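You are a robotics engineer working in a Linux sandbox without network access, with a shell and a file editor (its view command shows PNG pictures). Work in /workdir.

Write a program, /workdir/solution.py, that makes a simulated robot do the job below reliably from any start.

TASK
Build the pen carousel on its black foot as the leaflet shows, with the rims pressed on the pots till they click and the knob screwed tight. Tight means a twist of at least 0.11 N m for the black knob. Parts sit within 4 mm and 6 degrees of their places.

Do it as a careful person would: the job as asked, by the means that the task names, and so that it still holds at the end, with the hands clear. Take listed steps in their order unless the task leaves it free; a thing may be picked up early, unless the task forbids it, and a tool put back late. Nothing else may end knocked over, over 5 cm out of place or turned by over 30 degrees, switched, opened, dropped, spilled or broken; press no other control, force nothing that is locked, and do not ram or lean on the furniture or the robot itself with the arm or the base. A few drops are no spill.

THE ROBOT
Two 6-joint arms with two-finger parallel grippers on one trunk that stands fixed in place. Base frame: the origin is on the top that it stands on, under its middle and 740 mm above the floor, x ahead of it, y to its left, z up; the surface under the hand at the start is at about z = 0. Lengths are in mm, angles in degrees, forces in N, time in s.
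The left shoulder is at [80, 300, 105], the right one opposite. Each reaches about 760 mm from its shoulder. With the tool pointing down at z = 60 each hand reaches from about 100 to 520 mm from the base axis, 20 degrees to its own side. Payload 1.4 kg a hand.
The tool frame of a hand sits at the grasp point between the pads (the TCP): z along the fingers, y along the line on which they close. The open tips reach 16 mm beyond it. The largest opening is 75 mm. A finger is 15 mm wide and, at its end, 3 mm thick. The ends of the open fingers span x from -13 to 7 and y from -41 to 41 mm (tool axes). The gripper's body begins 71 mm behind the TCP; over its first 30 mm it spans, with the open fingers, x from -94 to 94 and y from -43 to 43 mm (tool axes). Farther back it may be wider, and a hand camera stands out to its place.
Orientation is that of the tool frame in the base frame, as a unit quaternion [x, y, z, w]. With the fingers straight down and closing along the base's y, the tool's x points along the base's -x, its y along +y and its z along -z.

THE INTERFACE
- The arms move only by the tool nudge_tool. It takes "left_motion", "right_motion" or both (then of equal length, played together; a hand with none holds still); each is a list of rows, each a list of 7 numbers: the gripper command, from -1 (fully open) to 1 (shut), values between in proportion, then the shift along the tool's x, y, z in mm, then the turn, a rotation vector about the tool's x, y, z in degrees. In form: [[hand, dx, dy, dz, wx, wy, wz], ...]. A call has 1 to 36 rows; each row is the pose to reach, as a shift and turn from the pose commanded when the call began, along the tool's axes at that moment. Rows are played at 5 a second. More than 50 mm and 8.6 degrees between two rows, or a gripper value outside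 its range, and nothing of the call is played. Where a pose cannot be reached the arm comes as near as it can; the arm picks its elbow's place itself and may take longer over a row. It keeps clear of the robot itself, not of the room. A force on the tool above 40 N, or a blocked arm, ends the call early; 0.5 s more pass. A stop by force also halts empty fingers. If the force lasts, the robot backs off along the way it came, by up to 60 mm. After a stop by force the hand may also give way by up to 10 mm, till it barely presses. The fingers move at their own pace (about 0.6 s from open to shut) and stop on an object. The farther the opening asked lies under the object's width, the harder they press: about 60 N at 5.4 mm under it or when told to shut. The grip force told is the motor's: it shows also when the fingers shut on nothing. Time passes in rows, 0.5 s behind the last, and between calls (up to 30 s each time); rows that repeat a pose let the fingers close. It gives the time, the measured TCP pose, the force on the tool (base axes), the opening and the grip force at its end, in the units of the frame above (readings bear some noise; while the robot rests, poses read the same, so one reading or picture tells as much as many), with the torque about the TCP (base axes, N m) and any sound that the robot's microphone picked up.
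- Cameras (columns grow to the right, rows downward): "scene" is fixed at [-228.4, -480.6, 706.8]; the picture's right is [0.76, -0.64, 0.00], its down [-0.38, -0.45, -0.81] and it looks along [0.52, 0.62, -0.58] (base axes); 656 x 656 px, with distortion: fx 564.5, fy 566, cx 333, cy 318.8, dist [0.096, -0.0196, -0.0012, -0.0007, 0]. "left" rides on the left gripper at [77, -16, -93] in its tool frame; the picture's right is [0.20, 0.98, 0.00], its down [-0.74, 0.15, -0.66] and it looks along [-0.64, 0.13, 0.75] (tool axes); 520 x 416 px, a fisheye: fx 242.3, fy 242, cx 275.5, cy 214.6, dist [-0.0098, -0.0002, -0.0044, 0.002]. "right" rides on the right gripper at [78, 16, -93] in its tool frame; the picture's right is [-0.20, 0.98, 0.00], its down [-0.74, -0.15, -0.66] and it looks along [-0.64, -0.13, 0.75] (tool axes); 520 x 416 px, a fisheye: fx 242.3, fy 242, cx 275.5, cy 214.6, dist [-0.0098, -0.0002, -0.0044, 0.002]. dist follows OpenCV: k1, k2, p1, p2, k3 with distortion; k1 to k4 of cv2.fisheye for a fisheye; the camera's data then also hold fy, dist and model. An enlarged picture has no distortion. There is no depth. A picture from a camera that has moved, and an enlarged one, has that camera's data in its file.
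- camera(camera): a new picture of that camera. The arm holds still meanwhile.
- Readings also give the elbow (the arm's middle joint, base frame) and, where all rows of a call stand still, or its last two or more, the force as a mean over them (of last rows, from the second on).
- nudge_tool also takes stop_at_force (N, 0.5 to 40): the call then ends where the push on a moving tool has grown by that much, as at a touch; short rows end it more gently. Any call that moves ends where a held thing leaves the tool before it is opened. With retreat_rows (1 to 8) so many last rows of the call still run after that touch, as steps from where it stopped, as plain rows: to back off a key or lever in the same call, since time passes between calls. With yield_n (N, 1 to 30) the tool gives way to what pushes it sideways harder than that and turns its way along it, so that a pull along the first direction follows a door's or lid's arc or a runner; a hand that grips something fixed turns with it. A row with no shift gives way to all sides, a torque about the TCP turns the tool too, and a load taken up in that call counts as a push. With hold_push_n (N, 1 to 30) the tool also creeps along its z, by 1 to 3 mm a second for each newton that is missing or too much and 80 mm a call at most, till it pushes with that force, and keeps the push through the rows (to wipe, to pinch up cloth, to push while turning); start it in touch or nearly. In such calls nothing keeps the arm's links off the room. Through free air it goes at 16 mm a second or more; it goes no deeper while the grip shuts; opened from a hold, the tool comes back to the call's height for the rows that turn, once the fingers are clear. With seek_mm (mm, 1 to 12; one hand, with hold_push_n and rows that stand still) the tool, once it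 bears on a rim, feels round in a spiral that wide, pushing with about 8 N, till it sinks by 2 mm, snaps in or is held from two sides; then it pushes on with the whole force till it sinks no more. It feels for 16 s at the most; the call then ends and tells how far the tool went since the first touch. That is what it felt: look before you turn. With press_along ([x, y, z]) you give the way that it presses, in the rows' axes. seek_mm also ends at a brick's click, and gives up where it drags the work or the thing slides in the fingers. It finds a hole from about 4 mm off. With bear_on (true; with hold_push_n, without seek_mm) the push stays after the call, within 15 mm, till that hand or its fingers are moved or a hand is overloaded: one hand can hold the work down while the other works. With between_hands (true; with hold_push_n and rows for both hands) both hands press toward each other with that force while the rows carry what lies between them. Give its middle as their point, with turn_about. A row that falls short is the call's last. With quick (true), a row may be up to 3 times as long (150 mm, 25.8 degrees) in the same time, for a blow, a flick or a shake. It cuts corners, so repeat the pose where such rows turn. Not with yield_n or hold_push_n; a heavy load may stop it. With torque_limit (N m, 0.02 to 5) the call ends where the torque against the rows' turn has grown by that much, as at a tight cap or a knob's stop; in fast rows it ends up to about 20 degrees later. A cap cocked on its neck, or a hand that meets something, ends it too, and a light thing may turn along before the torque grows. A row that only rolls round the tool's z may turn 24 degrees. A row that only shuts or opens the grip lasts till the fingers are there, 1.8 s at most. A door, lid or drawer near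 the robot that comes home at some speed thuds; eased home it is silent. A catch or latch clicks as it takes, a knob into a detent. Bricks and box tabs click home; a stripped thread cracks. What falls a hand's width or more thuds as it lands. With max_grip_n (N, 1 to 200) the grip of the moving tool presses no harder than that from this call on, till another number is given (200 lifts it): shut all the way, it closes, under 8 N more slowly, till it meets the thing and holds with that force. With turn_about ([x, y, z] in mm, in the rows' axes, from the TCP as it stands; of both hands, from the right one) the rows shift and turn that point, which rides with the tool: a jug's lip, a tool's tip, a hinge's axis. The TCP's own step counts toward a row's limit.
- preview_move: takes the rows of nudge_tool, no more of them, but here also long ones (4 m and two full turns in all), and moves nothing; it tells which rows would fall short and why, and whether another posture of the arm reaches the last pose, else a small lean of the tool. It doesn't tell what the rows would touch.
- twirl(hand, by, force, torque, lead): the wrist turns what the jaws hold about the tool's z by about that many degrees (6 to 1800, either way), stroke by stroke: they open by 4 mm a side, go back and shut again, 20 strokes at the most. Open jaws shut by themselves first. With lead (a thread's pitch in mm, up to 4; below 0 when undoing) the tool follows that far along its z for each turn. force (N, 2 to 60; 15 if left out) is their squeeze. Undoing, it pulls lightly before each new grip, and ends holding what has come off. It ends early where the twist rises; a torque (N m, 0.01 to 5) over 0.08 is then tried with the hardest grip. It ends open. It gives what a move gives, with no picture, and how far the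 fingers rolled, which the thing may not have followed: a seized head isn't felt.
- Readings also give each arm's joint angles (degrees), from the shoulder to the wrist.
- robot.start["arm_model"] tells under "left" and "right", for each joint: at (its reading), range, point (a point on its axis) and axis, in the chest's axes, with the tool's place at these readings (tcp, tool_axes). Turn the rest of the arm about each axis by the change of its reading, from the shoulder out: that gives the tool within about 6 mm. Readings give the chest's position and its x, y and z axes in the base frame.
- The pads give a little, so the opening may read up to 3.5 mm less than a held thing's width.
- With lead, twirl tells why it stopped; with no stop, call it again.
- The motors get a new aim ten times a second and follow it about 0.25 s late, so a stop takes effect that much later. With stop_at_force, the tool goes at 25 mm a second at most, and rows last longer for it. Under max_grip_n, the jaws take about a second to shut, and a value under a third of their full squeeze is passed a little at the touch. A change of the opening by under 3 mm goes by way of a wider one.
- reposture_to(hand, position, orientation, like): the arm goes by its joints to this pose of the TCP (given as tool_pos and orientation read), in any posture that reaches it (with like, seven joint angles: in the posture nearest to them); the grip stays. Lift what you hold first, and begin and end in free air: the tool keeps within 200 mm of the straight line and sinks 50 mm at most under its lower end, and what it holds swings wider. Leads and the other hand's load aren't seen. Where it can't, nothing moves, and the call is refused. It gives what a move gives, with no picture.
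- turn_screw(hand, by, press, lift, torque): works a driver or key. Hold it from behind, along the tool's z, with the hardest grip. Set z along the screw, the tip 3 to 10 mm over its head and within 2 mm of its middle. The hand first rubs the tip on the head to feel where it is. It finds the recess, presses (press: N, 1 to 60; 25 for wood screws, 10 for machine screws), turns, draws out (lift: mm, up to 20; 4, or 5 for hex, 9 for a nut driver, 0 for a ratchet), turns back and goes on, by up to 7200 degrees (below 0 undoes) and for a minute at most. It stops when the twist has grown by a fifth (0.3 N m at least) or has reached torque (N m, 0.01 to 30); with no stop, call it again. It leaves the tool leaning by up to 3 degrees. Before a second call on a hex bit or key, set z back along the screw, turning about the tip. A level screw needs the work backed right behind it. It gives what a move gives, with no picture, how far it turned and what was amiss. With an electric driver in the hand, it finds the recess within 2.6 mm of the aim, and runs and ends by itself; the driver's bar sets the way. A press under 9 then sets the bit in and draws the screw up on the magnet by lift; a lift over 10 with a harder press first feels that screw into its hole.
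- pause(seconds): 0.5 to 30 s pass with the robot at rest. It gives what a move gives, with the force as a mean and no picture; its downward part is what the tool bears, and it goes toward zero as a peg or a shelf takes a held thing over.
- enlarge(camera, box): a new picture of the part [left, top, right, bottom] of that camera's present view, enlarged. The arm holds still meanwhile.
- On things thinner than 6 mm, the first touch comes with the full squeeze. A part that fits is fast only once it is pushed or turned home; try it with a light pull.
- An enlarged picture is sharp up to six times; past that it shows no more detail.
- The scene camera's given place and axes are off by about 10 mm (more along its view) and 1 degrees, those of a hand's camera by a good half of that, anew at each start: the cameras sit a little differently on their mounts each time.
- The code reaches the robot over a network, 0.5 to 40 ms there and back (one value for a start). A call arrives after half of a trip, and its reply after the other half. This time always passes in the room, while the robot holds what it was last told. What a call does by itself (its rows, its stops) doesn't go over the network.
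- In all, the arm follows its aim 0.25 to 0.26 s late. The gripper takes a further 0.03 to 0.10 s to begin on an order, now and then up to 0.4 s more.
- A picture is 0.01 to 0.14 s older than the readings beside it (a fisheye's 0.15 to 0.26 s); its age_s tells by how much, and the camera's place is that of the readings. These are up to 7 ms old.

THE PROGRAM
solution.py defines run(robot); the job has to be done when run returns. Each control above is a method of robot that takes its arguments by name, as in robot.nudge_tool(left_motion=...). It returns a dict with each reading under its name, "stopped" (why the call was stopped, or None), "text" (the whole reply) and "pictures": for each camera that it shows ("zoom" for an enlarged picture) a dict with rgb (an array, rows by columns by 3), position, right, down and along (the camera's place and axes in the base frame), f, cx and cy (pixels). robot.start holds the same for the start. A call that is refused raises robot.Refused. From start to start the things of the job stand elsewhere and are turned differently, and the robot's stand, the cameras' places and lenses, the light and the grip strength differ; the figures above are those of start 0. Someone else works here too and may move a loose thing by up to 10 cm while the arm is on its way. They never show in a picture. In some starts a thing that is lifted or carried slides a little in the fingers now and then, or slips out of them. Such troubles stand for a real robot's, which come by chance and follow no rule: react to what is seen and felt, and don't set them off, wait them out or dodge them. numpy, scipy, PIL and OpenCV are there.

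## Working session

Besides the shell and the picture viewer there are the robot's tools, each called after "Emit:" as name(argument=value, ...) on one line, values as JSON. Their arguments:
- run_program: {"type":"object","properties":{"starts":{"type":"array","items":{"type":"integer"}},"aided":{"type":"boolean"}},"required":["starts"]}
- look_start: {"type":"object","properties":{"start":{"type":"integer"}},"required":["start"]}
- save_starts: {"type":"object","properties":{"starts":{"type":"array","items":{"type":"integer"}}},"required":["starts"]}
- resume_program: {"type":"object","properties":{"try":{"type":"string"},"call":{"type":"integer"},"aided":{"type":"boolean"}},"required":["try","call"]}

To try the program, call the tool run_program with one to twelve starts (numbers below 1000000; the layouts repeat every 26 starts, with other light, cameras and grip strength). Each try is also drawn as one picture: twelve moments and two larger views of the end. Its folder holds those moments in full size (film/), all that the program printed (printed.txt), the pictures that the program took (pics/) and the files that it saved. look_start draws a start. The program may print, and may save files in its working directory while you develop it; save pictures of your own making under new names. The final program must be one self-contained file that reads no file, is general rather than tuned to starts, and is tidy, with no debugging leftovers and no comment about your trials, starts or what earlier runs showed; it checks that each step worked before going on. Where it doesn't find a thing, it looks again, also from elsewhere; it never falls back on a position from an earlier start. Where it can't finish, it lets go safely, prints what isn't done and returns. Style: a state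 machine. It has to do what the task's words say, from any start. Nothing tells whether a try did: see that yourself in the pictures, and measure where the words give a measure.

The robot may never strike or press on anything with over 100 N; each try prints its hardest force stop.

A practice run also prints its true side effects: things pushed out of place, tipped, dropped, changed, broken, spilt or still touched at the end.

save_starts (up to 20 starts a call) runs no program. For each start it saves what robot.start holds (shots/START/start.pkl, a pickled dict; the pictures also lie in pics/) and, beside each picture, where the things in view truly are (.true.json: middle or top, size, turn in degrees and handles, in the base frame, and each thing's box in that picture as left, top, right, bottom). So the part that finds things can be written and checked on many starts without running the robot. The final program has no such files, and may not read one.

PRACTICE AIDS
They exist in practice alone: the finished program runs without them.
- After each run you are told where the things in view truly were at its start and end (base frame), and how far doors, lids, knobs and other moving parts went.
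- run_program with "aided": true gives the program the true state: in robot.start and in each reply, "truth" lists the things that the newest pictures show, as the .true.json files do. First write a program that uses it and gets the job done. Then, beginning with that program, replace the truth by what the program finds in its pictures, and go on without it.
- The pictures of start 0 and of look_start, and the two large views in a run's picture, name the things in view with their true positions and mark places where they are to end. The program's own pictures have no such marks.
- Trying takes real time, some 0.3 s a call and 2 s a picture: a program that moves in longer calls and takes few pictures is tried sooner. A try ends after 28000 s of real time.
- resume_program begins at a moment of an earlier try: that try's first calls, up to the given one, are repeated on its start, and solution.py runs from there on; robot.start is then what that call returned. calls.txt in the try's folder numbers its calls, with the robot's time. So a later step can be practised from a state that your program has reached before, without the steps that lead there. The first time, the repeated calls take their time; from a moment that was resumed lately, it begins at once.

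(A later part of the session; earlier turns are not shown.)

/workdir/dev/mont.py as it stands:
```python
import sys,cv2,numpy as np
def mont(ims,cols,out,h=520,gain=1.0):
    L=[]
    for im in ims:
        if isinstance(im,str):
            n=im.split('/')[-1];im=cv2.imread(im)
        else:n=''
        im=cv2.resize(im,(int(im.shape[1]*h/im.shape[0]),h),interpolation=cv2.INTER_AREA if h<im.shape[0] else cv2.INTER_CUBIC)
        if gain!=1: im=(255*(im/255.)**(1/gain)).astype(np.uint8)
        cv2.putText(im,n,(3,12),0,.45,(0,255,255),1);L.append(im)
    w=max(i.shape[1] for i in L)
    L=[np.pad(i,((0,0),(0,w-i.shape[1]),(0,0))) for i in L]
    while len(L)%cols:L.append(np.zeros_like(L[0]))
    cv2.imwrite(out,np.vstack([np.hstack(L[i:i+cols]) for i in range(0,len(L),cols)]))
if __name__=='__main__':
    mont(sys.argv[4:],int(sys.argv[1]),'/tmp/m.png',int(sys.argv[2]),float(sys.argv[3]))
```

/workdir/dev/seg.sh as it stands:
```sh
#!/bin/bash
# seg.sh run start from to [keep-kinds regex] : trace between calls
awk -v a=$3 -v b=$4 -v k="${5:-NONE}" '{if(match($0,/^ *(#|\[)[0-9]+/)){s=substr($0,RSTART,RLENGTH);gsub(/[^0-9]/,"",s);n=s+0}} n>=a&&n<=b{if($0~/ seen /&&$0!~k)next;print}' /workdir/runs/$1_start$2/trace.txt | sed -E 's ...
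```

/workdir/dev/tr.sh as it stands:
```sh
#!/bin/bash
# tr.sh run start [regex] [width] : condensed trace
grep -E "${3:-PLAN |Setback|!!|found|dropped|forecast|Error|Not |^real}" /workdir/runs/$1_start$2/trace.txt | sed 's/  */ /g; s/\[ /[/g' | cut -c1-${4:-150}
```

Emit:
run_program(starts=[2,3,4,5,7,8,9,10,11,12], aided=true)

```text
start 2: the program ran to its end; ended at 1133 s after 776 calls; force stops 0; side effects: none; picture: runs/021_start2/film.png
truly, at the start (base frame, mm): blue bearing ring middle [132.0, 227.0, 6.0], turned 74.0 degrees; wooden turntable middle [324.0, 304.0, 19.0], turned -98.0 degrees; long silver sleeve middle [273.0, -2.0, 31.0], turned -118.0 degrees; red clip dish middle [438.0, 137.0, 8.0], turned 91.0 degrees; brass collar middle [344.0, 12.0, 13.0], turned 11.0 degrees; small pen pot middle [455.0, -142.0, 43.0], turned 83.0 degrees; small pen pot middle [137.0, 126.0, 43.0], turned -108.0 degrees; small pen pot middle [452.0, -61.0, 43.0], turned -128.0 degrees; black knob middle [467.0, 57.0, 13.0], turned -46.0 degrees; black pot rim middle [96.0, 2.0, 6.0], turned -162.0 degrees; black pot rim middle [90.0, -117.0, 6.0], turned -5.0 degrees; black pot rim middle [240.0, -71.0, 6.0], turned -5.0 degrees; yellow foam core middle [365.0, -290.0, 7.0], turned -90.0 degrees; white sole plate middle [445.0, -290.0, 9.0], turned -90.0 degrees; grey felt pad middle [380.0, -182.0, 7.0], turned -90.0 degrees; eraser shell middle [285.0, -290.0, 10.0], turned -90.0 degrees
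truly, at the end (base frame, mm): wooden turntable middle [297.0, 122.0, 47.0], turned -102.0 degrees; long silver sleeve middle [298.0, 123.0, 97.0], turned -152.0 degrees; red clip dish middle [298.0, 123.0, 136.0], turned 131.0 degrees; brass collar middle [298.0, 122.0, 145.0], turned -39.0 degrees; small pen pot middle [352.0, 111.0, 77.0], turned -130.0 degrees; small pen pot middle [279.0, 176.0, 77.0], turned -113.0 degrees; small pen pot middle [260.0, 82.0, 77.0], turned -133.0 degrees; black knob middle [298.0, 122.0, 172.0], turned -96.0 degrees; black pot rim middle [260.0, 82.0, 117.0], turned 73.0 degrees; black pot rim middle [352.0, 111.0, 117.0], turned 50.0 degrees; black pot rim middle [279.0, 176.0, 117.0], turned 6.0 degrees; round magnet middle [210.0, -275.0, 6.0], turned 90.0 degrees; round magnet middle [210.0, -220.0, 6.0], turned 90.0 degrees; eraser shell middle [285.0, -290.0, 10.0], turned -90.0 degrees; round magnet middle [210.0, -330.0, 6.0], turned 90.0 degrees; grey felt pad middle [300.0, -182.0, 7.0], turned -90.0 degrees
      truth collar 298 122 145 tilt 0 yaw -39 z 132 158 err 3.1 2.1 0.6 lean 0.2 
      truth knob 298 122 172 tilt 0 yaw -96 z 160 185 err 2.8 2.0 0.4 lean 0.5 
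real 1634 cpu 193 calls 776 t 1131.3

start 3: the program ran to its end; ended at 1065 s after 635 calls; force stops 0; side effects: none; picture: runs/021_start3/film.png
truly, at the start (base frame, mm): blue bearing ring middle [186.0, 131.0, 6.0], turned -103.0 degrees; wooden turntable middle [373.0, 414.0, 19.0], turned 168.0 degrees; long silver sleeve middle [475.0, 20.0, 31.0], turned 85.0 degrees; red clip dish middle [457.0, 196.0, 8.0], turned -162.0 degrees; brass collar middle [228.0, 323.0, 13.0], turned -177.0 degrees; small pen pot middle [158.0, 423.0, 43.0], turned -4.0 degrees; small pen pot middle [294.0, 109.0, 43.0], turned -168.0 degrees; small pen pot middle [460.0, 109.0, 43.0], turned 144.0 degrees; black knob middle [139.0, 189.0, 13.0], turned 150.0 degrees; black pot rim middle [277.0, -7.0, 6.0], turned 91.0 degrees; black pot rim middle [74.0, 122.0, 6.0], turned -179.0 degrees; black pot rim middle [368.0, 22.0, 6.0], turned -105.0 degrees; carousel foot middle [300.0, 220.0, 84.0], turned -90.0 degrees; yellow foam core middle [365.0, -190.0, 7.0], turned -90.0 degrees; white sole plate middle [445.0, -190.0, 9.0], turned -90.0 degrees; eraser shell middle [285.0, -190.0, 10.0], turned -90.0 degrees
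truly, at the end (base frame, mm): wooden turntable middle [299.0, 220.0, 47.0], turned 158.0 degrees; long silver sleeve middle [300.0, 220.0, 97.0], turned 71.0 degrees; red clip dish middle [300.0, 220.0, 136.0], turned -73.0 degrees; brass collar middle [300.0, 220.0, 145.0], turned -132.0 degrees; small pen pot middle [354.0, 229.0, 77.0], turned -110.0 degrees; small pen pot middle [265.0, 264.0, 77.0], turned -154.0 degrees; small pen pot middle [279.0, 169.0, 77.0], turned 176.0 degrees; black knob middle [299.0, 220.0, 172.0], turned 149.0 degrees; black pot rim middle [279.0, 169.0, 117.0], turned 90.0 degrees; black pot rim middle [354.0, 229.0, 117.0], turned -135.0 degrees; black pot rim middle [265.0, 264.0, 117.0], turned -107.0 degrees; round magnet middle [210.0, -230.0, 6.0], turned 90.0 degrees; round magnet middle [210.0, -175.0, 6.0], turned 90.0 degrees; eraser shell middle [285.0, -190.0, 10.0], turned -90.0 degrees; round magnet middle [210.0, -120.0, 6.0], turned 90.0 degrees; carousel foot middle [299.0, 220.0, 84.0], turned -92.0 degrees
      truth collar 300 220 145 tilt 0 yaw -132 z 132 158 err -4.5 0.1 -0.2 lean 0.3 
      truth knob 299 220 172 tilt 0 yaw 149 z 160 185 err -4.1 0.0 -0.3 lean 0.5 
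real 1594 cpu 197 calls 635 t 1063.8

start 4: the program ran to its end; ended at 277 s after 179 calls; force stops 0; side effects: none; picture: runs/021_start4/film.png
truly, at the start (base frame, mm): blue bearing ring middle [342.0, 377.0, 6.0], turned 126.0 degrees; wooden turntable middle [637.0, 470.0, 19.0], turned 136.0 degrees; long silver sleeve middle [601.0, 339.0, 31.0], turned -126.0 degrees; red clip dish middle [566.0, 172.0, 8.0], turned 0.0 degrees; brass collar middle [383.0, 350.0, 13.0], turned 140.0 degrees; small pen pot middle [388.0, 245.0, 43.0], turned -68.0 degrees; small pen pot middle [451.0, 194.0, 43.0], turned 57.0 degrees; small pen pot middle [498.0, 113.0, 43.0], turned 67.0 degrees; black knob middle [394.0, 120.0, 13.0], turned 103.0 degrees; black pot rim middle [235.0, 337.0, 6.0], turned -132.0 degrees; black pot rim middle [436.0, 422.0, 6.0], turned 82.0 degrees; black pot rim middle [455.0, -18.0, 6.0], turned 175.0 degrees; carousel foot middle [509.0, 297.0, 84.0], turned -135.0 degrees; leaflet middle [343.0, -336.0, 133.0], turned -135.0 degrees; grey felt pad middle [296.0, 83.0, 7.0], turned -135.0 degrees; round magnet middle [205.0, 120.0, 6.0], turned 45.0 degrees
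truly, at the end (base frame, mm): blue bearing ring middle [510.0, 297.0, 22.0], turned 127.0 degrees; wooden turntable middle [600.0, 455.0, 19.0], turned 137.0 degrees; long silver sleeve middle [312.0, 300.0, 31.0], turned -113.0 degrees; red clip dish middle [566.0, 172.0, 8.0], turned 0.0 degrees; brass collar middle [383.0, 350.0, 13.0], turned 140.0 degrees; small pen pot middle [388.0, 245.0, 43.0], turned -68.0 degrees; small pen pot middle [432.0, 174.0, 43.0], turned 57.0 degrees; small pen pot middle [498.0, 113.0, 43.0], turned 67.0 degrees; black knob middle [394.0, 120.0, 13.0], turned 103.0 degrees; black pot rim middle [235.0, 337.0, 6.0], turned -132.0 degrees; black pot rim middle [436.0, 422.0, 6.0], turned 82.0 degrees; black pot rim middle [455.0, -18.0, 6.0], turned 175.0 degrees; leaflet middle [343.0, -336.0, 133.0], turned -135.0 degrees; white sole plate middle [322.0, -95.0, 9.0], turned -135.0 degrees; yellow foam core middle [265.0, -39.0, 7.0], turned -135.0 degrees; eraser shell middle [209.0, 18.0, 10.0], turned -135.0 degrees
      truth dish 566 172 8 tilt 0 yaw 0 z 0 15 err 6.4 10.4 -0.4 lean 0.2 
      truth knob 394 120 13 tilt 0 yaw 103 z 0 26 err 6.0 8.0 -1.0 lean 0.2 
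real 492 cpu 104 calls 179 t 276.7

start 5: the program ran to its end; ended at 986 s after 595 calls; force stops 0; side effects: none; picture: runs/021_start5/film.png
truly, at the start (base frame, mm): blue bearing ring middle [194.0, 124.0, 6.0], turned -131.0 degrees; wooden turntable middle [255.0, 314.0, 19.0], turned -113.0 degrees; long silver sleeve middle [362.0, -8.0, 31.0], turned -151.0 degrees; red clip dish middle [412.0, 128.0, 8.0], turned 97.0 degrees; brass collar middle [245.0, 8.0, 13.0], turned 21.0 degrees; small pen pot middle [121.0, 60.0, 43.0], turned 167.0 degrees; small pen pot middle [47.0, -119.0, 43.0], turned 27.0 degrees; small pen pot middle [458.0, 301.0, 43.0], turned -80.0 degrees; black knob middle [303.0, -30.0, 13.0], turned -27.0 degrees; black pot rim middle [478.0, -170.0, 6.0], turned -130.0 degrees; black pot rim middle [267.0, -108.0, 6.0], turned 79.0 degrees; black pot rim middle [457.0, 47.0, 6.0], turned -103.0 degrees; yellow foam core middle [365.0, -290.0, 7.0], turned -90.0 degrees; white sole plate middle [445.0, -290.0, 9.0], turned -90.0 degrees; grey felt pad middle [380.0, -182.0, 7.0], turned -90.0 degrees; eraser shell middle [285.0, -290.0, 10.0], turned -90.0 degrees
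truly, at the end (base frame, mm): wooden turntable middle [299.0, 122.0, 47.0], turned -115.0 degrees; long silver sleeve middle [299.0, 122.0, 97.0], turned 163.0 degrees; red clip dish middle [299.0, 122.0, 136.0], turned 34.0 degrees; brass collar middle [299.0, 122.0, 145.0], turned 0.0 degrees; small pen pot middle [293.0, 177.0, 77.0], turned -149.0 degrees; small pen pot middle [349.0, 98.0, 77.0], turned -35.0 degrees; small pen pot middle [252.0, 89.0, 77.0], turned -82.0 degrees; black knob middle [299.0, 122.0, 172.0], turned -45.0 degrees; black pot rim middle [349.0, 98.0, 117.0], turned -13.0 degrees; black pot rim middle [252.0, 89.0, 117.0], turned 92.0 degrees; black pot rim middle [293.0, 177.0, 117.0], turned -165.0 degrees; round magnet middle [210.0, -275.0, 6.0], turned 90.0 degrees; round magnet middle [210.0, -220.0, 6.0], turned 90.0 degrees; eraser shell middle [285.0, -290.0, 10.0], turned -90.0 degrees; round magnet middle [210.0, -330.0, 6.0], turned 90.0 degrees; grey felt pad middle [300.0, -182.0, 7.0], turned -90.0 degrees
      truth collar 299 122 145 tilt 0 yaw 0 z 132 158 err -10.9 2.7 0.5 lean 1.3 
      truth knob 299 122 172 tilt 0 yaw -45 z 160 185 err -10.2 3.2 0.8 lean 0.7 
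real 1376 cpu 114 calls 595 t 985.0

start 7: the program ran to its end; ended at 947 s after 557 calls; force stops 0; side effects: none; picture: runs/021_start7/film.png
truly, at the start (base frame, mm): blue bearing ring middle [187.0, 137.0, 6.0], turned 13.0 degrees; wooden turntable middle [293.0, 303.0, 19.0], turned -85.0 degrees; long silver sleeve middle [399.0, 180.0, 31.0], turned 7.0 degrees; red clip dish middle [457.0, 57.0, 8.0], turned 160.0 degrees; brass collar middle [453.0, 262.0, 13.0], turned 136.0 degrees; small pen pot middle [238.0, -20.0, 43.0], turned -65.0 degrees; small pen pot middle [160.0, 95.0, 43.0], turned 4.0 degrees; small pen pot middle [428.0, -28.0, 43.0], turned 0.0 degrees; black knob middle [162.0, -23.0, 13.0], turned -81.0 degrees; black pot rim middle [142.0, -94.0, 6.0], turned -168.0 degrees; black pot rim middle [327.0, -108.0, 6.0], turned 89.0 degrees; black pot rim middle [344.0, -31.0, 6.0], turned -89.0 degrees; yellow foam core middle [365.0, -290.0, 7.0], turned -90.0 degrees; white sole plate middle [445.0, -290.0, 9.0], turned -90.0 degrees; grey felt pad middle [380.0, -182.0, 7.0], turned -90.0 degrees; eraser shell middle [285.0, -290.0, 10.0], turned -90.0 degrees
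truly, at the end (base frame, mm): wooden turntable middle [299.0, 120.0, 47.0], turned -83.0 degrees; long silver sleeve middle [299.0, 120.0, 97.0], turned 67.0 degrees; red clip dish middle [299.0, 121.0, 136.0], turned 129.0 degrees; brass collar middle [300.0, 120.0, 145.0], turned 121.0 degrees; small pen pot middle [277.0, 69.0, 77.0], turned -67.0 degrees; small pen pot middle [266.0, 166.0, 77.0], turned 18.0 degrees; small pen pot middle [354.0, 127.0, 77.0], turned 29.0 degrees; black knob middle [300.0, 121.0, 172.0], turned -38.0 degrees; black pot rim middle [354.0, 127.0, 117.0], turned -125.0 degrees; black pot rim middle [277.0, 69.0, 117.0], turned 114.0 degrees; black pot rim middle [266.0, 166.0, 117.0], turned -164.0 degrees; round magnet middle [210.0, -275.0, 6.0], turned 90.0 degrees; round magnet middle [210.0, -220.0, 6.0], turned 90.0 degrees; eraser shell middle [285.0, -290.0, 10.0], turned -90.0 degrees; round magnet middle [210.0, -330.0, 6.0], turned 90.0 degrees; grey felt pad middle [300.0, -182.0, 7.0], turned -90.0 degrees
      truth collar 300 120 145 tilt 0 yaw 121 z 132 158 err 1.8 -0.6 0.2 lean 0.3 
      truth knob 300 121 172 tilt 0 yaw -38 z 160 185 err 2.0 -1.3 0.1 lean 1.2 
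real 1345 cpu 107 calls 557 t 945.6

start 8: the program ran to its end; ended at 969 s after 570 calls; force stops 0; side effects: none; picture: runs/021_start8/film.png
truly, at the start (base frame, mm): blue bearing ring middle [112.0, 221.0, 6.0], turned -2.0 degrees; wooden turntable middle [386.0, 328.0, 19.0], turned -170.0 degrees; long silver sleeve middle [122.0, 145.0, 31.0], turned 10.0 degrees; red clip dish middle [427.0, 148.0, 8.0], turned -95.0 degrees; brass collar middle [214.0, 245.0, 13.0], turned 33.0 degrees; small pen pot middle [154.0, -88.0, 43.0], turned 30.0 degrees; small pen pot middle [544.0, -144.0, 43.0], turned -137.0 degrees; small pen pot middle [467.0, -7.0, 43.0], turned -94.0 degrees; black knob middle [439.0, 79.0, 13.0], turned -33.0 degrees; black pot rim middle [130.0, 47.0, 6.0], turned -75.0 degrees; black pot rim middle [337.0, -13.0, 6.0], turned 63.0 degrees; black pot rim middle [377.0, -106.0, 6.0], turned 72.0 degrees; yellow foam core middle [365.0, -290.0, 7.0], turned -90.0 degrees; white sole plate middle [445.0, -290.0, 9.0], turned -90.0 degrees; grey felt pad middle [380.0, -182.0, 7.0], turned -90.0 degrees; eraser shell middle [285.0, -290.0, 10.0], turned -90.0 degrees
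truly, at the end (base frame, mm): wooden turntable middle [299.0, 120.0, 47.0], turned 67.0 degrees; long silver sleeve middle [300.0, 120.0, 97.0], turned 155.0 degrees; red clip dish middle [300.0, 120.0, 136.0], turned -114.0 degrees; brass collar middle [300.0, 120.0, 145.0], turned -11.0 degrees; small pen pot middle [248.0, 141.0, 77.0], turned 58.0 degrees; small pen pot middle [307.0, 65.0, 77.0], turned -93.0 degrees; small pen pot middle [344.0, 153.0, 77.0], turned -5.0 degrees; black knob middle [299.0, 121.0, 172.0], turned -95.0 degrees; black pot rim middle [248.0, 141.0, 117.0], turned -33.0 degrees; black pot rim middle [344.0, 153.0, 117.0], turned 107.0 degrees; black pot rim middle [307.0, 65.0, 117.0], turned 71.0 degrees; round magnet middle [210.0, -220.0, 6.0], turned 90.0 degrees; round magnet middle [210.0, -275.0, 6.0], turned 90.0 degrees; eraser shell middle [285.0, -290.0, 10.0], turned -90.0 degrees; round magnet middle [210.0, -330.0, 6.0], turned 90.0 degrees; grey felt pad middle [300.0, -182.0, 7.0], turned -90.0 degrees
      truth collar 300 120 145 tilt 0 yaw -11 z 132 158 err -6.5 5.6 0.2 lean 0.3 
      truth knob 299 121 172 tilt 0 yaw -95 z 160 185 err -5.9 4.8 -0.3 lean 0.6 
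real 1417 cpu 133 calls 570 t 967.9

start 9: the program ran to its end; ended at 974 s after 591 calls; force stops 0; side effects: none; picture: runs/021_start9/film.png
truly, at the start (base frame, mm): blue bearing ring middle [361.0, 263.0, 6.0], turned 3.0 degrees; wooden turntable middle [221.0, 299.0, 19.0], turned -96.0 degrees; long silver sleeve middle [377.0, 212.0, 31.0], turned 11.0 degrees; red clip dish middle [75.0, 113.0, 8.0], turned -125.0 degrees; brass collar middle [455.0, -139.0, 13.0], turned -63.0 degrees; small pen pot middle [164.0, 61.0, 43.0], turned 1.0 degrees; small pen pot middle [420.0, 107.0, 43.0], turned 101.0 degrees; small pen pot middle [295.0, 7.0, 43.0], turned -139.0 degrees; black knob middle [348.0, -91.0, 13.0], turned -37.0 degrees; black pot rim middle [246.0, -93.0, 6.0], turned 93.0 degrees; black pot rim middle [134.0, -31.0, 6.0], turned -59.0 degrees; black pot rim middle [411.0, 16.0, 6.0], turned 78.0 degrees; yellow foam core middle [365.0, -290.0, 7.0], turned -90.0 degrees; white sole plate middle [445.0, -290.0, 9.0], turned -90.0 degrees; eraser shell middle [285.0, -290.0, 10.0], turned -90.0 degrees; grey felt pad middle [380.0, -182.0, 7.0], turned -90.0 degrees
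truly, at the end (base frame, mm): wooden turntable middle [300.0, 120.0, 47.0], turned 144.0 degrees; long silver sleeve middle [300.0, 120.0, 97.0], turned -6.0 degrees; red clip dish middle [300.0, 120.0, 136.0], turned -170.0 degrees; brass collar middle [300.0, 120.0, 145.0], turned -54.0 degrees; small pen pot middle [267.0, 76.0, 77.0], turned -15.0 degrees; small pen pot middle [355.0, 113.0, 77.0], turned 161.0 degrees; small pen pot middle [278.0, 171.0, 77.0], turned -140.0 degrees; black knob middle [300.0, 120.0, 172.0], turned -22.0 degrees; black pot rim middle [278.0, 171.0, 117.0], turned 78.0 degrees; black pot rim middle [267.0, 76.0, 117.0], turned -61.0 degrees; black pot rim middle [355.0, 113.0, 117.0], turned 47.0 degrees; round magnet middle [210.0, -220.0, 6.0], turned 90.0 degrees; round magnet middle [210.0, -275.0, 6.0], turned 90.0 degrees; round magnet middle [210.0, -330.0, 6.0], turned 90.0 degrees; eraser shell middle [285.0, -290.0, 10.0], turned -90.0 degrees; grey felt pad middle [300.0, -182.0, 7.0], turned -90.0 degrees
      truth collar 300 120 145 tilt 0 yaw -54 z 132 158 err 3.4 8.2 0.6 lean 0.3 
      truth knob 300 120 172 tilt 0 yaw -22 z 160 185 err 4.3 7.9 -0.8 lean 0.3 
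real 1405 cpu 128 calls 591 t 973.0

start 10: the program ran to its end; ended at 513 s after 410 calls; force stops 0; side effects: none; picture: runs/021_start10/film.png
truly, at the start (base frame, mm): blue bearing ring middle [324.0, 382.0, 6.0], turned -121.0 degrees; wooden turntable middle [631.0, 446.0, 19.0], turned -138.0 degrees; long silver sleeve middle [683.0, 326.0, 31.0], turned 9.0 degrees; red clip dish middle [559.0, 185.0, 8.0], turned -138.0 degrees; brass collar middle [737.0, 363.0, 13.0], turned 130.0 degrees; small pen pot middle [394.0, 428.0, 43.0], turned 67.0 degrees; small pen pot middle [334.0, 261.0, 43.0], turned 46.0 degrees; small pen pot middle [400.0, 198.0, 43.0], turned 132.0 degrees; black knob middle [499.0, 80.0, 13.0], turned 127.0 degrees; black pot rim middle [216.0, 334.0, 6.0], turned 123.0 degrees; black pot rim middle [416.0, 60.0, 6.0], turned 47.0 degrees; black pot rim middle [481.0, 155.0, 6.0], turned -143.0 degrees; leaflet middle [343.0, -336.0, 133.0], turned -135.0 degrees; carousel foot middle [509.0, 297.0, 84.0], turned -135.0 degrees; white sole plate middle [322.0, -95.0, 9.0], turned -135.0 degrees; grey felt pad middle [296.0, 83.0, 7.0], turned -135.0 degrees
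truly, at the end (base frame, mm): blue bearing ring middle [509.0, 297.0, 22.0], turned -105.0 degrees; wooden turntable middle [618.0, 442.0, 19.0], turned -139.0 degrees; long silver sleeve middle [419.0, 340.0, 10.0], turned 98.0 degrees; red clip dish middle [361.0, 346.0, 8.0], turned -178.0 degrees; brass collar middle [737.0, 363.0, 13.0], turned 130.0 degrees; small pen pot middle [394.0, 428.0, 43.0], turned 67.0 degrees; small pen pot middle [334.0, 261.0, 43.0], turned 46.0 degrees; small pen pot middle [400.0, 198.0, 43.0], turned 132.0 degrees; black knob middle [499.0, 80.0, 13.0], turned 127.0 degrees; black pot rim middle [216.0, 334.0, 6.0], turned 123.0 degrees; black pot rim middle [416.0, 60.0, 6.0], turned 47.0 degrees; black pot rim middle [481.0, 155.0, 6.0], turned -143.0 degrees; leaflet middle [343.0, -336.0, 133.0], turned -135.0 degrees; white sole plate middle [322.0, -95.0, 9.0], turned -135.0 degrees; yellow foam core middle [265.0, -39.0, 7.0], turned -135.0 degrees; eraser shell middle [209.0, 18.0, 10.0], turned -135.0 degrees
      truth collar 737 363 13 tilt 0 yaw 130 z 0 26 err 4.2 9.8 0.0 lean 0.1 
      truth knob 499 80 13 tilt 0 yaw 127 z 0 26 err 7.0 5.8 -0.8 lean 0.1 
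real 859 cpu 171 calls 410 t 512.6

start 11: the program ran to its end; ended at 1075 s after 631 calls; force stops 0; side effects: none; picture: runs/021_start11/film.png
truly, at the start (base frame, mm): blue bearing ring middle [177.0, 418.0, 6.0], turned -155.0 degrees; wooden turntable middle [331.0, 401.0, 19.0], turned -95.0 degrees; long silver sleeve middle [485.0, 374.0, 31.0], turned -126.0 degrees; red clip dish middle [419.0, 256.0, 8.0], turned -73.0 degrees; brass collar middle [158.0, 287.0, 13.0], turned -45.0 degrees; small pen pot middle [449.0, 142.0, 43.0], turned -168.0 degrees; small pen pot middle [345.0, 93.0, 43.0], turned -84.0 degrees; small pen pot middle [218.0, 97.0, 43.0], turned 62.0 degrees; black knob middle [256.0, -25.0, 13.0], turned 99.0 degrees; black pot rim middle [117.0, 77.0, 6.0], turned -24.0 degrees; black pot rim middle [345.0, 0.0, 6.0], turned 70.0 degrees; black pot rim middle [438.0, 1.0, 6.0], turned -76.0 degrees; carousel foot middle [300.0, 220.0, 84.0], turned -90.0 degrees; yellow foam core middle [365.0, -190.0, 7.0], turned -90.0 degrees; white sole plate middle [445.0, -190.0, 9.0], turned -90.0 degrees; eraser shell middle [285.0, -190.0, 10.0], turned -90.0 degrees
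truly, at the end (base frame, mm): wooden turntable middle [297.0, 222.0, 47.0], turned -98.0 degrees; long silver sleeve middle [297.0, 222.0, 97.0], turned 168.0 degrees; red clip dish middle [297.0, 222.0, 136.0], turned -33.0 degrees; brass collar middle [297.0, 222.0, 145.0], turned -125.0 degrees; small pen pot middle [351.0, 214.0, 77.0], turned -142.0 degrees; small pen pot middle [276.0, 274.0, 77.0], turned -89.0 degrees; small pen pot middle [262.0, 179.0, 77.0], turned 43.0 degrees; black knob middle [297.0, 222.0, 172.0], turned 139.0 degrees; black pot rim middle [262.0, 179.0, 117.0], turned -28.0 degrees; black pot rim middle [276.0, 274.0, 117.0], turned 65.0 degrees; black pot rim middle [351.0, 214.0, 117.0], turned -81.0 degrees; round magnet middle [210.0, -230.0, 6.0], turned 90.0 degrees; round magnet middle [210.0, -175.0, 6.0], turned 90.0 degrees; eraser shell middle [285.0, -190.0, 10.0], turned -90.0 degrees; round magnet middle [210.0, -120.0, 6.0], turned 90.0 degrees; carousel foot middle [297.0, 222.0, 84.0], turned -95.0 degrees
      truth collar 297 222 145 tilt 0 yaw -125 z 132 158 err -1.3 3.8 0.1 lean 0.9 
      truth knob 297 222 172 tilt 0 yaw 139 z 160 185 err -1.2 4.1 -0.3 lean 1.1 
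real 1507 cpu 168 calls 631 t 1073.6

start 12: the program ran to its end; ended at 991 s after 592 calls; force stops 0; side effects: none; picture: runs/021_start12/film.png
truly, at the start (base frame, mm): blue bearing ring middle [448.0, 383.0, 6.0], turned -81.0 degrees; wooden turntable middle [663.0, 427.0, 19.0], turned -173.0 degrees; long silver sleeve middle [415.0, 455.0, 31.0], turned 101.0 degrees; red clip dish middle [614.0, 207.0, 8.0], turned 23.0 degrees; brass collar middle [534.0, 90.0, 13.0], turned 140.0 degrees; small pen pot middle [373.0, 514.0, 43.0], turned -131.0 degrees; small pen pot middle [373.0, 145.0, 43.0], turned -65.0 degrees; small pen pot middle [532.0, 169.0, 43.0], turned 33.0 degrees; black knob middle [245.0, 150.0, 13.0], turned -150.0 degrees; black pot rim middle [337.0, 362.0, 6.0], turned 42.0 degrees; black pot rim middle [264.0, 281.0, 6.0], turned 148.0 degrees; black pot rim middle [434.0, 51.0, 6.0], turned -30.0 degrees; carousel foot middle [509.0, 297.0, 84.0], turned -135.0 degrees; leaflet middle [343.0, -336.0, 133.0], turned -135.0 degrees; grey felt pad middle [296.0, 83.0, 7.0], turned -135.0 degrees; round magnet middle [205.0, 120.0, 6.0], turned 45.0 degrees
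truly, at the end (base frame, mm): wooden turntable middle [503.0, 301.0, 47.0], turned 178.0 degrees; long silver sleeve middle [503.0, 300.0, 97.0], turned 61.0 degrees; red clip dish middle [504.0, 300.0, 136.0], turned 13.0 degrees; brass collar middle [503.0, 301.0, 145.0], turned 161.0 degrees; small pen pot middle [552.0, 327.0, 77.0], turned -125.0 degrees; small pen pot middle [502.0, 245.0, 77.0], turned 1.0 degrees; small pen pot middle [456.0, 329.0, 77.0], turned 38.0 degrees; black knob middle [504.0, 301.0, 172.0], turned -100.0 degrees; black pot rim middle [456.0, 329.0, 117.0], turned 32.0 degrees; black pot rim middle [502.0, 245.0, 117.0], turned 77.0 degrees; black pot rim middle [552.0, 327.0, 117.0], turned 6.0 degrees; leaflet middle [343.0, -336.0, 133.0], turned -135.0 degrees; white sole plate middle [322.0, -95.0, 9.0], turned -135.0 degrees; yellow foam core middle [265.0, -39.0, 7.0], turned -135.0 degrees; round magnet middle [205.0, 120.0, 6.0], turned 45.0 degrees; eraser shell middle [209.0, 18.0, 10.0], turned -135.0 degrees
      truth collar 503 301 145 tilt 0 yaw 161 z 132 158 err 9.0 5.5 0.6 lean 0.5 
      truth knob 504 301 172 tilt 0 yaw -100 z 160 185 err 7.0 5.8 0.8 lean 0.4 
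real 1494 cpu 144 calls 592 t 988.2
```

```bash
cd /workdir && for s in 2 3 5 7 8 9 11 12; do echo == $s; dev/tr.sh 021 $s 'Setback|!! |dropped|Error|Not ' 140 | grep -v snap; grep -E ' step ' runs/021_start$s/trace.txt | tail -14 | awk '{printf "%s:%s ",$4,$5}'; echo; done
```

```text
== 2
Setback: the turntable is no longer where it was
 !! call 742 stopped in row 4 (left hand): the torque grew by the amount asked; the commanded pose is now the measured one ['stopped in row 
2:0.11 4:0.04 6:0.1 8:0.09 10:0.12 12:0.07 14:0.08 16:0.03 18:0.16 20:0.23 22:0.26 24:0.31 26:0.4 
== 3
 #39 t=92 dropped pot [400.9 419.18 0.01]
 #44 t=92 dropped sleeve [730.1 59.33 0. ]
 !! call 153 stopped in row 11 (left hand): the held thing left the tool; the commanded pose is now the measured one ['stopped in row 11 (le
Setback: the turntable has slipped out of the fingers
 !! call 604 stopped in row 3 (left hand): the torque grew by the amount asked; the commanded pose is now the measured one ['stopped in row 
2:0.07 4:0.07 6:0.07 8:0.03 10:0.11 12:0.13 14:0.17 16:0.11 18:0.16 20:0.13 22:0.33 24:0.34 
== 5
 !! call 426 stopped in row 5 (left hand): the torque grew by the amount asked; the commanded pose is now the measured one ['stopped in row 
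 !! call 561 stopped in row 8 (left hand): the torque grew by the amount asked; the commanded pose is now the measured one ['stopped in row 
Not sure: the rim isn't seen in its place any more.
Not sure: the collar isn't seen in its place any more.
2:0.06 4:0.05 6:0.12 8:0.15 10:0.19 12:0.19 14:0.16 16:0.12 18:0.19 20:0.33 22:0.36 
== 7
 !! call 524 stopped in row 5 (left hand): the torque grew by the amount asked; the commanded pose is now the measured one ['stopped in row 
2:0.1 4:0.09 6:0.07 8:0.1 10:-0.0 12:0.11 14:0.13 16:0.21 18:0.1 20:0.17 22:0.21 24:0.29 26:0.41 28:0.44 
== 8
 !! call 40 None ["left hand out of reach, approached as far as the arm can: row 6 (row 6: the arm would meet the robot's body; short by 5.0
 !! call 534 stopped in row 12 (left hand): the torque grew by the amount asked; the commanded pose is now the measured one ['stopped in row
2:0.03 4:-0.01 6:0.01 8:0.05 10:0.07 12:0.01 14:0.04 16:0.07 18:0.12 20:0.16 22:0.26 24:0.29 26:0.4 28:0.41 
== 9
 #42 t=70 dropped dish [77.88 115.12 0.03]
 !! call 559 stopped in row 4 (left hand): the torque grew by the amount asked; the commanded pose is now the measured one ['stopped in row 
2:0.11 4:0.09 6:0.12 8:0.09 10:0.08 12:0.07 14:0.12 16:0.14 18:0.1 20:0.3 22:0.42 24:0.48 
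== 11
 #29 t=57 dropped foot [298.59 218.6 0.03]
 #32 t=57 dropped pot [215.52 98.01 0.26]
 #37 t=57 dropped sleeve [486.6 372.96 -0.1 ]
 #39 t=57 dropped dish [416.34 250.78 0.1 ]
 !! call 595 stopped in row 4 (left hand): the torque grew by the amount asked; the commanded pose is now the measured one ['stopped in row 
2:0.1 4:0.08 6:0.18 8:0.11 10:0.17 12:0.17 14:0.14 16:0.17 18:0.09 20:0.25 22:0.3 24:0.14 26:0.34 
== 12
 !! call 545 stopped in row 4 (left hand): the torque grew by the amount asked; the commanded pose is now the measured one ['stopped in row 
6:0.04 8:0.06 10:0.05 12:0.05 14:0.1 16:0.11 18:0.06 20:0.09 22:0.18 24:0.23 26:0.23 28:0.29 30:0.32 32:0.35 
```

```bash
cd /workdir && for s in 4 10; do echo == $s; dev/tr.sh 021 $s 'PLAN |Setback|!! |dropped|Error|forecast' 130 | uniq | head -36; done
```

```text
== 4
 #56 t=91 forecast turntable 9.6 False
 #56 t=91 forecast rim 2.3 False
 #56 t=91 forecast rim 1.2 False
 #56 t=91 forecast sleeve 5.8 False
 #56 t=91 PLAN sleeve [607.01 350.49] -> [315.44 307.08 0. ] left 53 165 180 0 2.7 3.9
 #80 t=134 forecast turntable 9.5 False
 #80 t=134 forecast rim 2.4 False
 #80 t=134 forecast rim 1.2 False
 #80 t=134 forecast dish 4.9 False
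 #80 t=134 PLAN blue ring [346.23 385.77] -> [515.86 307.88 15.79] left 30 180 180 72 0.0 2.2
 #112 t=180 forecast turntable 9.3 False
 #112 t=180 forecast pot 0.0 True
 #112 t=180 PLAN pot [456.31 202.36] -> [438.47 182.48 0. ] left 30 165 165 0 0.0 0.3
 #130 t=204 forecast turntable 9.4 False
 #130 t=204 forecast rim 2.4 False
 #130 t=204 forecast rim 1.1 False
 #130 t=204 forecast dish 4.8 False
 #130 t=204 PLAN turntable [639.97 481.94] -> [513.71 307.71 27.84] left 48 240 120 24 9.4 12.1
Setback: the left arm has no free way
 #156 t=239 forecast turntable 8.0 False
 #156 t=239 forecast rim 2.3 False
 #156 t=239 forecast rim 1.1 False
 #156 t=239 forecast dish 4.8 False
 #156 t=239 PLAN turntable [620.13 472.51] -> [513.35 307.76 27.88] left 40 195 195 36 8.0 9.6
Setback: the left arm has no free way
== 10
 #42 t=52 dropped sleeve [738.82 -68.43 0. ]
 #46 t=52 dropped collar [735.66 373. 0. ]
 #51 t=52 dropped sleeve [683.11 334.43 0.02]
 #54 t=52 dropped collar [735.91 372.59 0. ]
 #59 t=52 dropped sleeve [684.43 337.49 0.17]
 #104 t=77 dropped sleeve [726.11 -54.76 0. ]
 #110 t=84 dropped sleeve [160.71 110.13 -0.01]
 #148 t=141 forecast turntable 6.0 False
 #148 t=141 forecast dish inf False
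 #148 t=141 PLAN blue ring [324.34 386.88] -> [511. 302.52 16.02] left 35 195 210 68 0.0 2.6
 #182 t=192 forecast turntable 6.0 False
 #182 t=192 forecast sleeve inf False
 #182 t=192 PLAN sleeve [687.29 334.19] -> [362.85 353.65 0. ] left 45 165 195 0 6.0 6.7
 !! call 199 stopped in row 12 (left hand): the held thing left the tool; the commanded pose is now the measured one ['heard: thud
Setback: the sleeve has slipped out of the fingers
 #206 t=231 dropped sleeve [729.89 -55.47 0. ]
 #209 t=231 forecast turntable 6.0 False
 #209 t=231 forecast dish inf False
 #209 t=231 PLAN dish [564.37 192.17] -> [363.64 353.71 0. ] left 30 135 165 0 0.8 3.7
Setback: the dish meets something on its way down
Setback: the dish isn't seen in the fingers
Setback: the dish meets something on its way down
 #314 t=358 dropped sleeve [730.85 -55.66 0. ]
 #317 t=363 dropped sleeve [162.37 109.43 -0.01]
 #352 t=411 forecast turntable 6.0 False
 #352 t=411 forecast dish inf False
 #352 t=411 PLAN dish [574.28 193.18] -> [364.1 353.5 0. ] left 35 195 165 0 1.1 3.5
Setback: the dish meets something on its way down
 #383 t=463 dropped sleeve [730.93 -55.6 0. ]
 #383 t=463 forecast turntable 6.0 False
 #383 t=463 forecast collar inf False
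 #383 t=463 PLAN turntable [634.02 455.27] -> [513.97 304.19 28.11] left 40 195 195 36 6.0 7.6
Setback: the left arm has no free way
```

```bash
cd /workdir && dev/seg.sh 021 11 0 40 'foot|sleeve|dish' 100 | grep -E 'foot|sleeve|dish'; dev/seg.sh 021 10 0 60 'collar|sleeve|turntable' 100 | grep -E 'collar|sleeve|turntable'
```

```text
 #7 found dish [420.93 267.08] 0.88
 [7] scene dish seen 1.00 sup 0.56 col 0.78 sur 0.4 tw [6. 3.1 3.5 0.1 -0.1 -0. ] 
 #7 found foot [302.82 234.25] 0.81
 [7] scene foot seen 1.00 sup 0.52 col 0.91 sur 0.8 tw [-1.4 -4. 3.1 0.2 -0.1 -0. ] 
 #7 found sleeve [489.17 385.09] 0.65
 [7] scene sleeve seen 1.00 sup 0.55 col 0.99 sur 0.1 tw [4.1 3.7 0.2 0. 0. -0. ] 
 [14] left dish seen 1.00 sup 0.27 col 0.80 sur 4.0 tw [1.1 2.5 -0.5 0.1 -0. 0.2] MISS
 [14] left foot seen 1.00 sup 0.28 col 0.98 sur 12.9 tw [1. 1.6 -3.4 1.1 -0.4 0. ] MISS
 [14] left sleeve seen 1.00 sup 0.51 col 1.00 sur 5.8 tw [0.8 3. -0.1 -0.1 -0.1 0. ] 
 [17] left dish seen 0.68 sup 0.33 col 0.57 sur 0.8 tw [0.4 -0.8 0.5 -0. -0.1 -0. ] MISS
 [17] left foot seen 1.00 sup 0.30 col 0.98 sur 10.0 tw [1.2 -0.3 -0.8 0.9 0.2 0.2] MISS
 [17] left sleeve seen 1.00 sup 0.58 col 1.00 sur 0.6 tw [0.3 0.5 0.3 -0.1 -0.1 0. ] 
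 [19] left dish seen 1.00 sup 0.34 col 0.77 sur 1.1 tw [0.1 1.2 -0.2 -0. -0. 0.1] MISS
 [19] left foot seen 0.73 sup 0.34 col 1.00 sur 10.4 tw [-0.4 1.6 -1.2 0.8 -0.3 -0. ] MISS
 [19] left sleeve seen 1.00 sup 0.69 col 1.00 sur 1.5 tw [0.7 0.9 0.3 0.1 -0.1 0. ] 
 [22] right dish seen 0.95 sup 0.74 col 0.88 sur 8.6 tw [3.4 2.5 2. 0.1 -0.3 0.4] 
 [22] right foot seen 0.79 sup 0.78 col 0.91 sur 11.3 tw [2.5 5. -0.8 -0. 0.6 0.3] 
 [24] right dish seen 1.00 sup 0.76 col 0.88 sur 5.8 tw [1.2 2.9 1.9 -0.1 -0.5 0.3] 
 [24] right foot seen 0.71 sup 0.78 col 0.75 sur 4.8 tw [1.5 2.7 -0.7 0. 0.3 0.1] 
 [28] scene+ foot seen 1.00 sup 0.39 col 0.97 sur 2.1 tw [0.9 1. -0.5 0.1 0. 0. ] MISS
 [29] left+ foot seen 1.00 sup 0.22 col 1.00 sur 4.9 tw [-0.3 -0.6 0. 0.5 -0.2 0. ] MISS
 #29 dropped foot [298.59 218.6 0.03]
 [36] scene+ sleeve seen 1.00 sup 0.90 col 1.00 sur 28.0 tw [2.1 0.7 1.6 -0.5 0.5 0.1] MISS
 [37] left+ sleeve seen 1.00 sup 0.24 col 0.98 sur 1.8 tw [0.3 0.1 0.7 -0.1 0. -0. ] MISS
 #37 dropped sleeve [486.6 372.96 -0.1 ]
 [38] scene+ dish seen 1.00 sup 0.50 col 0.77 sur 11.3 tw [-1.3 -2.6 0.2 0.2 0.2 -0. ] MISS
 [39] left+ dish seen 1.00 sup 0.14 col 0.81 sur 1.8 tw [0.6 0.8 0.1 -0.1 0.1 -0. ] MISS
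 #39 dropped dish [416.34 250.78 0.1 ]
 #7 found turntable [604.68 456.06] 0.72
 [7] scene turntable seen 1.00 sup 0.41 col 0.99 sur 1.0 tw [-4.6 3.4 -2.1 0.2 0.3 -0.3] MISS
 #7 found turntable [604.77 455.89] 0.72
 [7] scene turntable seen 1.00 sup 0.41 col 0.99 sur 1.3 tw [-4.7 3.3 -1.9 0.2 0.4 1.4] MISS
 #7 found sleeve [702.39 -57.57] 0.7
 [7] scene sleeve seen 1.00 sup 0.58 col 1.00 sur 0.0 tw [-3.4 1.3 0. 0. -0. -0. ] 
 #10 found turntable [597.58 464.26] 0.67
 [10] scene+ turntable seen 1.00 sup 0.64 col 1.00 sur 4.1 tw [-1.3 -0.6 4.5 0.1 0.7 0.3] 
 #12 found collar [705.1 378.83] 0.96
 [12] scene+ collar seen 1.00 sup 0.95 col 0.98 sur 1.1 tw [0.1 -0.1 -0.2 0.3 0.1 -0. ] 
 [18] left turntable seen 1.00 sup 0.68 col 0.90 sur 18.2 tw [17.2 -2.7 -48.6 -2.5 4.1 2.2] 
 [19] scene turntable seen 1.00 sup 0.69 col 1.00 sur 1.5 tw [-0. -0. 0.4 -0. 0.3 0. ] 
 [19] scene collar seen 1.00 sup 0.66 col 0.66 sur 0.2 tw [0.2 0.1 -0. 0. 0. -0. ] 
 [19] scene sleeve seen 1.00 sup 0.57 col 0.92 sur 0.0 tw [0.1 0.1 0.1 -0. -0. -0. ] 
 [21] left turntable seen 0.70 sup 0.70 col 0.78 sur 12.8 tw [2.8 13.6 16.7 1.3 -0.9 0.8] 
 [23] left turntable seen 0.99 sup 0.66 col 0.90 sur 3.5 tw [3.3 -2.1 2.4 -0.2 -0.3 0. ] 
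 [25] right turntable seen 0.53 sup 0.47 col 0.71 sur 0.7 tw [18.3 -10.8 -18.5 -1. 1.1 -1.6] MISS
 [25] right sleeve seen 1.00 sup 0.00 col 0.78 sur 0.0 tw [-0.1 -0.1 -0.1 0. 0. -0. ] MISS
 [27] right turntable seen 0.90 sup 0.57 col 0.86 sur 3.3 tw [-8.5 5.2 -0.6 0.4 1. 0.3] 
 [40] scene+ sleeve seen 1.00 sup 0.34 col 0.89 sur 3.7 tw [0.5 0.5 -0.2 0.2 -0.4 0. ] MISS
 [41] right+ sleeve seen 1.00 sup 0.04 col 0.62 sur 0.3 tw [-0.5 -0.9 -0.5 0.1 0.1 -0.1] MISS
 [42] left+ sleeve seen 1.00 sup 0.14 col 1.00 sur 1.1 tw [-0.5 -0.7 -0.1 0.1 -0.1 -0.1] MISS
 #42 dropped sleeve [738.82 -68.43 0. ]
 [44] scene+ collar seen 1.00 sup 0.88 col 1.00 sur 1.2 tw [-0. -0.1 -0.1 0.1 0.3 0. ] 
 [46] left+ collar seen 1.00 sup 0.86 col 1.00 sur 45.4 tw [-0.7 3.1 3.1 0. -0.5 0.3] MISS
 #46 dropped collar [735.66 373. 0. ]
 #48 found collar [735.79 372.74] 0.94
 [48] scene+ collar seen 1.00 sup 0.96 col 1.00 sur 0.0 tw [0. -0. -0. 0. 0. 0.] 
 #48 found sleeve [682.57 334.63] 0.75
 [48] scene+ sleeve seen 1.00 sup 0.73 col 1.00 sur 2.3 tw [0.2 -0.1 0.1 0.1 0.4 0. ] 
 [49] scene+ sleeve seen 1.00 sup 0.80 col 1.00 sur 0.1 tw [-0. 0. 0.1 0. 0. -0. ] 
 [51] left+ sleeve seen 0.72 sup 0.36 col 0.97 sur 9.8 tw [0.1 0.9 1.7 0. -0.2 0.1] MISS
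 #51 dropped sleeve [683.11 334.43 0.02]
 [52] scene+ collar seen 1.00 sup 0.91 col 1.00 sur 0.9 tw [-0.1 -0. -0.1 0.1 0.3 0. ] 
 [54] left+ collar seen 1.00 sup 0.83 col 1.00 sur 44.3 tw [-0.8 3.2 2.8 0. -0.4 0.3] MISS
 #54 dropped collar [735.91 372.59 0. ]
 #55 found sleeve [686.08 337.55] 0.84
 [55] left+ sleeve seen 1.00 sup 0.73 col 0.99 sur 0.5 tw [0.2 0.1 0.3 -0.1 -0. -0. ] 
 [57] scene+ sleeve seen 1.00 sup 0.75 col 1.00 sur 28.7 tw [-3.7 -3. 0.3 0.3 0.3 -0. ] MISS
 [59] left+ sleeve seen 1.00 sup 0.79 col 0.95 sur 5.7 tw [-3.1 -0.1 1.5 -0. -0.3 -0. ] 
 #59 dropped sleeve [684.43 337.49 0.17]
```

```bash
cd /workdir && dev/seg.sh 021 11 0 17 '.' 100 | grep -v found; python3 dev/ov.py 021_start11 4 330 28:foot 29:foot 38:dish 39:dish 14:turn 14:foot 7:turn 7:foot
```

```text
#0 STATE START
 fingers left (0.98, array([2.34, 2.9 , -3.21, 0.01, -0.3 , -0.15]))
 fingers right (0.97, array([3.12, -7.19, -1.91, 0.58, -0.13, 0.48]))
#6 STATE SURVEY
 [7] scene blue ring seen 1.00 sup 0.96 col 0.99 sur 0.2 tw [2.1 6. -6.9 -0.2 -0.1 0. ] 
 [7] scene pot seen 1.00 sup 0.91 col 0.86 sur 5.2 tw [10.9 12.9 -22.2 -0.5 0.7 -0.1] 
 [7] scene pot seen 1.00 sup 0.49 col 0.92 sur 2.3 tw [5.1 3.2 -6.8 0.2 -0.2 0. ] MISS
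 [7] scene dish seen 1.00 sup 0.56 col 0.78 sur 0.4 tw [6. 3.1 3.5 0.1 -0.1 -0. ] 
 [7] scene pot seen 1.00 sup 0.52 col 0.91 sur 4.5 tw [4. 2.5 -7.9 0.4 -0.4 0. ] 
 [7] scene pot seen 0.97 sup 0.54 col 0.92 sur 1.3 tw [3.6 -1.8 0.1 0.4 -0. -0.1] 
 [7] scene foot seen 1.00 sup 0.52 col 0.91 sur 0.8 tw [-1.4 -4. 3.1 0.2 -0.1 -0. ] 
 [7] scene rim seen 1.00 sup 0.80 col 0.98 sur 0.6 tw [-0.5 0.6 1.3 0.2 -0.1 0. ] 
 [7] scene knob seen 1.00 sup 0.73 col 1.00 sur 0.0 tw [3.9 -1.5 0. 0. -0. -0. ] 
 [7] scene rim seen 1.00 sup 0.32 col 0.40 sur 0.1 tw [-1.6 0.7 0.4 -0.1 0. 0. ] MISS
 [7] scene rim seen 1.00 sup 0.29 col 0.46 sur 0.1 tw [-0.9 1.1 0.4 -0.1 0. 0. ] MISS
 [7] scene rim seen 1.00 sup 0.31 col 0.38 sur 0.0 tw [0.1 0.9 0.5 -0. -0. 0. ] MISS
 [7] scene rim seen 1.00 sup 0.29 col 0.39 sur 0.0 tw [-0.1 0.9 0.5 -0. -0. 0. ] MISS
 [7] scene rim seen 1.00 sup 0.31 col 0.38 sur 0.0 tw [-0.2 0.6 0.5 0. -0. 0. ] MISS
 [7] scene sleeve seen 1.00 sup 0.55 col 0.99 sur 0.1 tw [4.1 3.7 0.2 0. 0. -0. ] 
 [7] scene collar seen 1.00 sup 0.59 col 0.84 sur 0.1 tw [-0.5 5.3 -0.5 -0.1 0. 0. ] 
 [7] scene turntable seen 0.90 sup 0.38 col 0.97 sur 5.0 tw [3.4 3.1 0. -0.6 0.4 2.5] MISS
 [7] scene turntable seen 0.90 sup 0.40 col 0.97 sur 4.4 tw [2.7 2.4 -0.1 -0.6 0.4 1.6] MISS
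 [9] scene+ turntable seen 0.89 sup 0.61 col 1.00 sur 16.1 tw [-9.7 -6.7 13.7 0.4 -0.2 0.7] 
 [11] scene+ rim seen 0.95 sup 0.75 col 1.00 sur 0.7 tw [-0.5 -0.3 1. -0. -0.2 0. ] 
 [12] scene+ rim seen 1.00 sup 0.74 col 1.00 sur 1.1 tw [-0.1 -0.1 0.3 0.2 -0.2 0. ] 
 #12 travel left [-15.22 175. 245. 0. 35. -0. ] [5]
 [14] left turntable seen 1.00 sup 0.64 col 0.97 sur 4.4 tw [-12.2 -7.5 3.4 -0.4 0.6 2.2] 
 [14] left dish seen 1.00 sup 0.27 col 0.80 sur 4.0 tw [1.1 2.5 -0.5 0.1 -0. 0.2] MISS
 [14] left foot seen 1.00 sup 0.28 col 0.98 sur 12.9 tw [1. 1.6 -3.4 1.1 -0.4 0. ] MISS
 [14] left pot seen 1.00 sup 0.65 col 0.88 sur 10.3 tw [-0.2 0.2 -3.5 0.9 -0.3 -0.1] 
 [14] left pot seen 0.89 sup 0.19 col 0.73 sur 0.4 tw [-0.3 0.1 -0. 0.1 -0.1 -0.1] MISS
 [14] left pot seen 0.80 sup 0.37 col 0.78 sur 4.3 tw [1.5 1.3 0.7 -0.1 0.1 0.1] MISS
 [14] left rim seen 0.50 sup 0.80 col 0.69 sur 3.1 tw [1.5 0.9 -1.8 0.2 0.1 0.2] 
 [14] left rim seen 1.00 sup 0.78 col 0.79 sur 1.4 tw [0.5 0.5 -0.7 0.2 -0. 0. ] 
 [14] left knob seen 0.77 sup 0.75 col 0.98 sur 6.2 tw [0.7 1.3 -1.6 0.1 -0.2 -0.1] 
 [14] left sleeve seen 1.00 sup 0.51 col 1.00 sur 5.8 tw [0.8 3. -0.1 -0.1 -0.1 0. ] 
 #14 travel left [-36.89 240. 215. 20. 22. -0. ] [4, 14]
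 [17] left turntable seen 0.96 sup 0.68 col 0.98 sur 3.9 tw [2.8 -6.5 -3. -0.7 0.7 -0.5] 
 [17] left dish seen 0.68 sup 0.33 col 0.57 sur 0.8 tw [0.4 -0.8 0.5 -0. -0.1 -0. ] MISS
 [17] left foot seen 1.00 sup 0.30 col 0.98 sur 10.0 tw [1.2 -0.3 -0.8 0.9 0.2 0.2] MISS
 [17] left pot seen 1.00 sup 0.87 col 0.84 sur 8.7 tw [0.1 -0.3 -3.1 0.7 0.3 -0.2] 
 [17] left pot seen 1.00 sup 0.19 col 0.72 sur 1.8 tw [0.6 0.4 -0.9 0.1 -0.4 -0. ] MISS
 [17] left pot seen 1.00 sup 0.16 col 0.84 sur 4.2 tw [0.4 -1.5 0.9 0. -0. 0.1] MISS
 [17] left rim seen 0.97 sup 0.76 col 0.85 sur 4.1 tw [-1.2 -1.1 1.8 -0.2 -0.2 -0.1] 
 [17] left rim seen 1.00 sup 0.66 col 0.91 sur 1.7 tw [-0.8 -0. -0. -0.1 -0.2 -0.1] 
 [17] left knob seen 1.00 sup 0.57 col 0.98 sur 2.0 tw [-0.9 0.2 -0.3 0. -0.1 -0.1] 
 [17] left sleeve seen 1.00 sup 0.58 col 1.00 sur 0.6 tw [0.3 0.5 0.3 -0.1 -0.1 0. ] 
 #17 travel left [0. 175. 245. 0. 35. -0.] [19]
```

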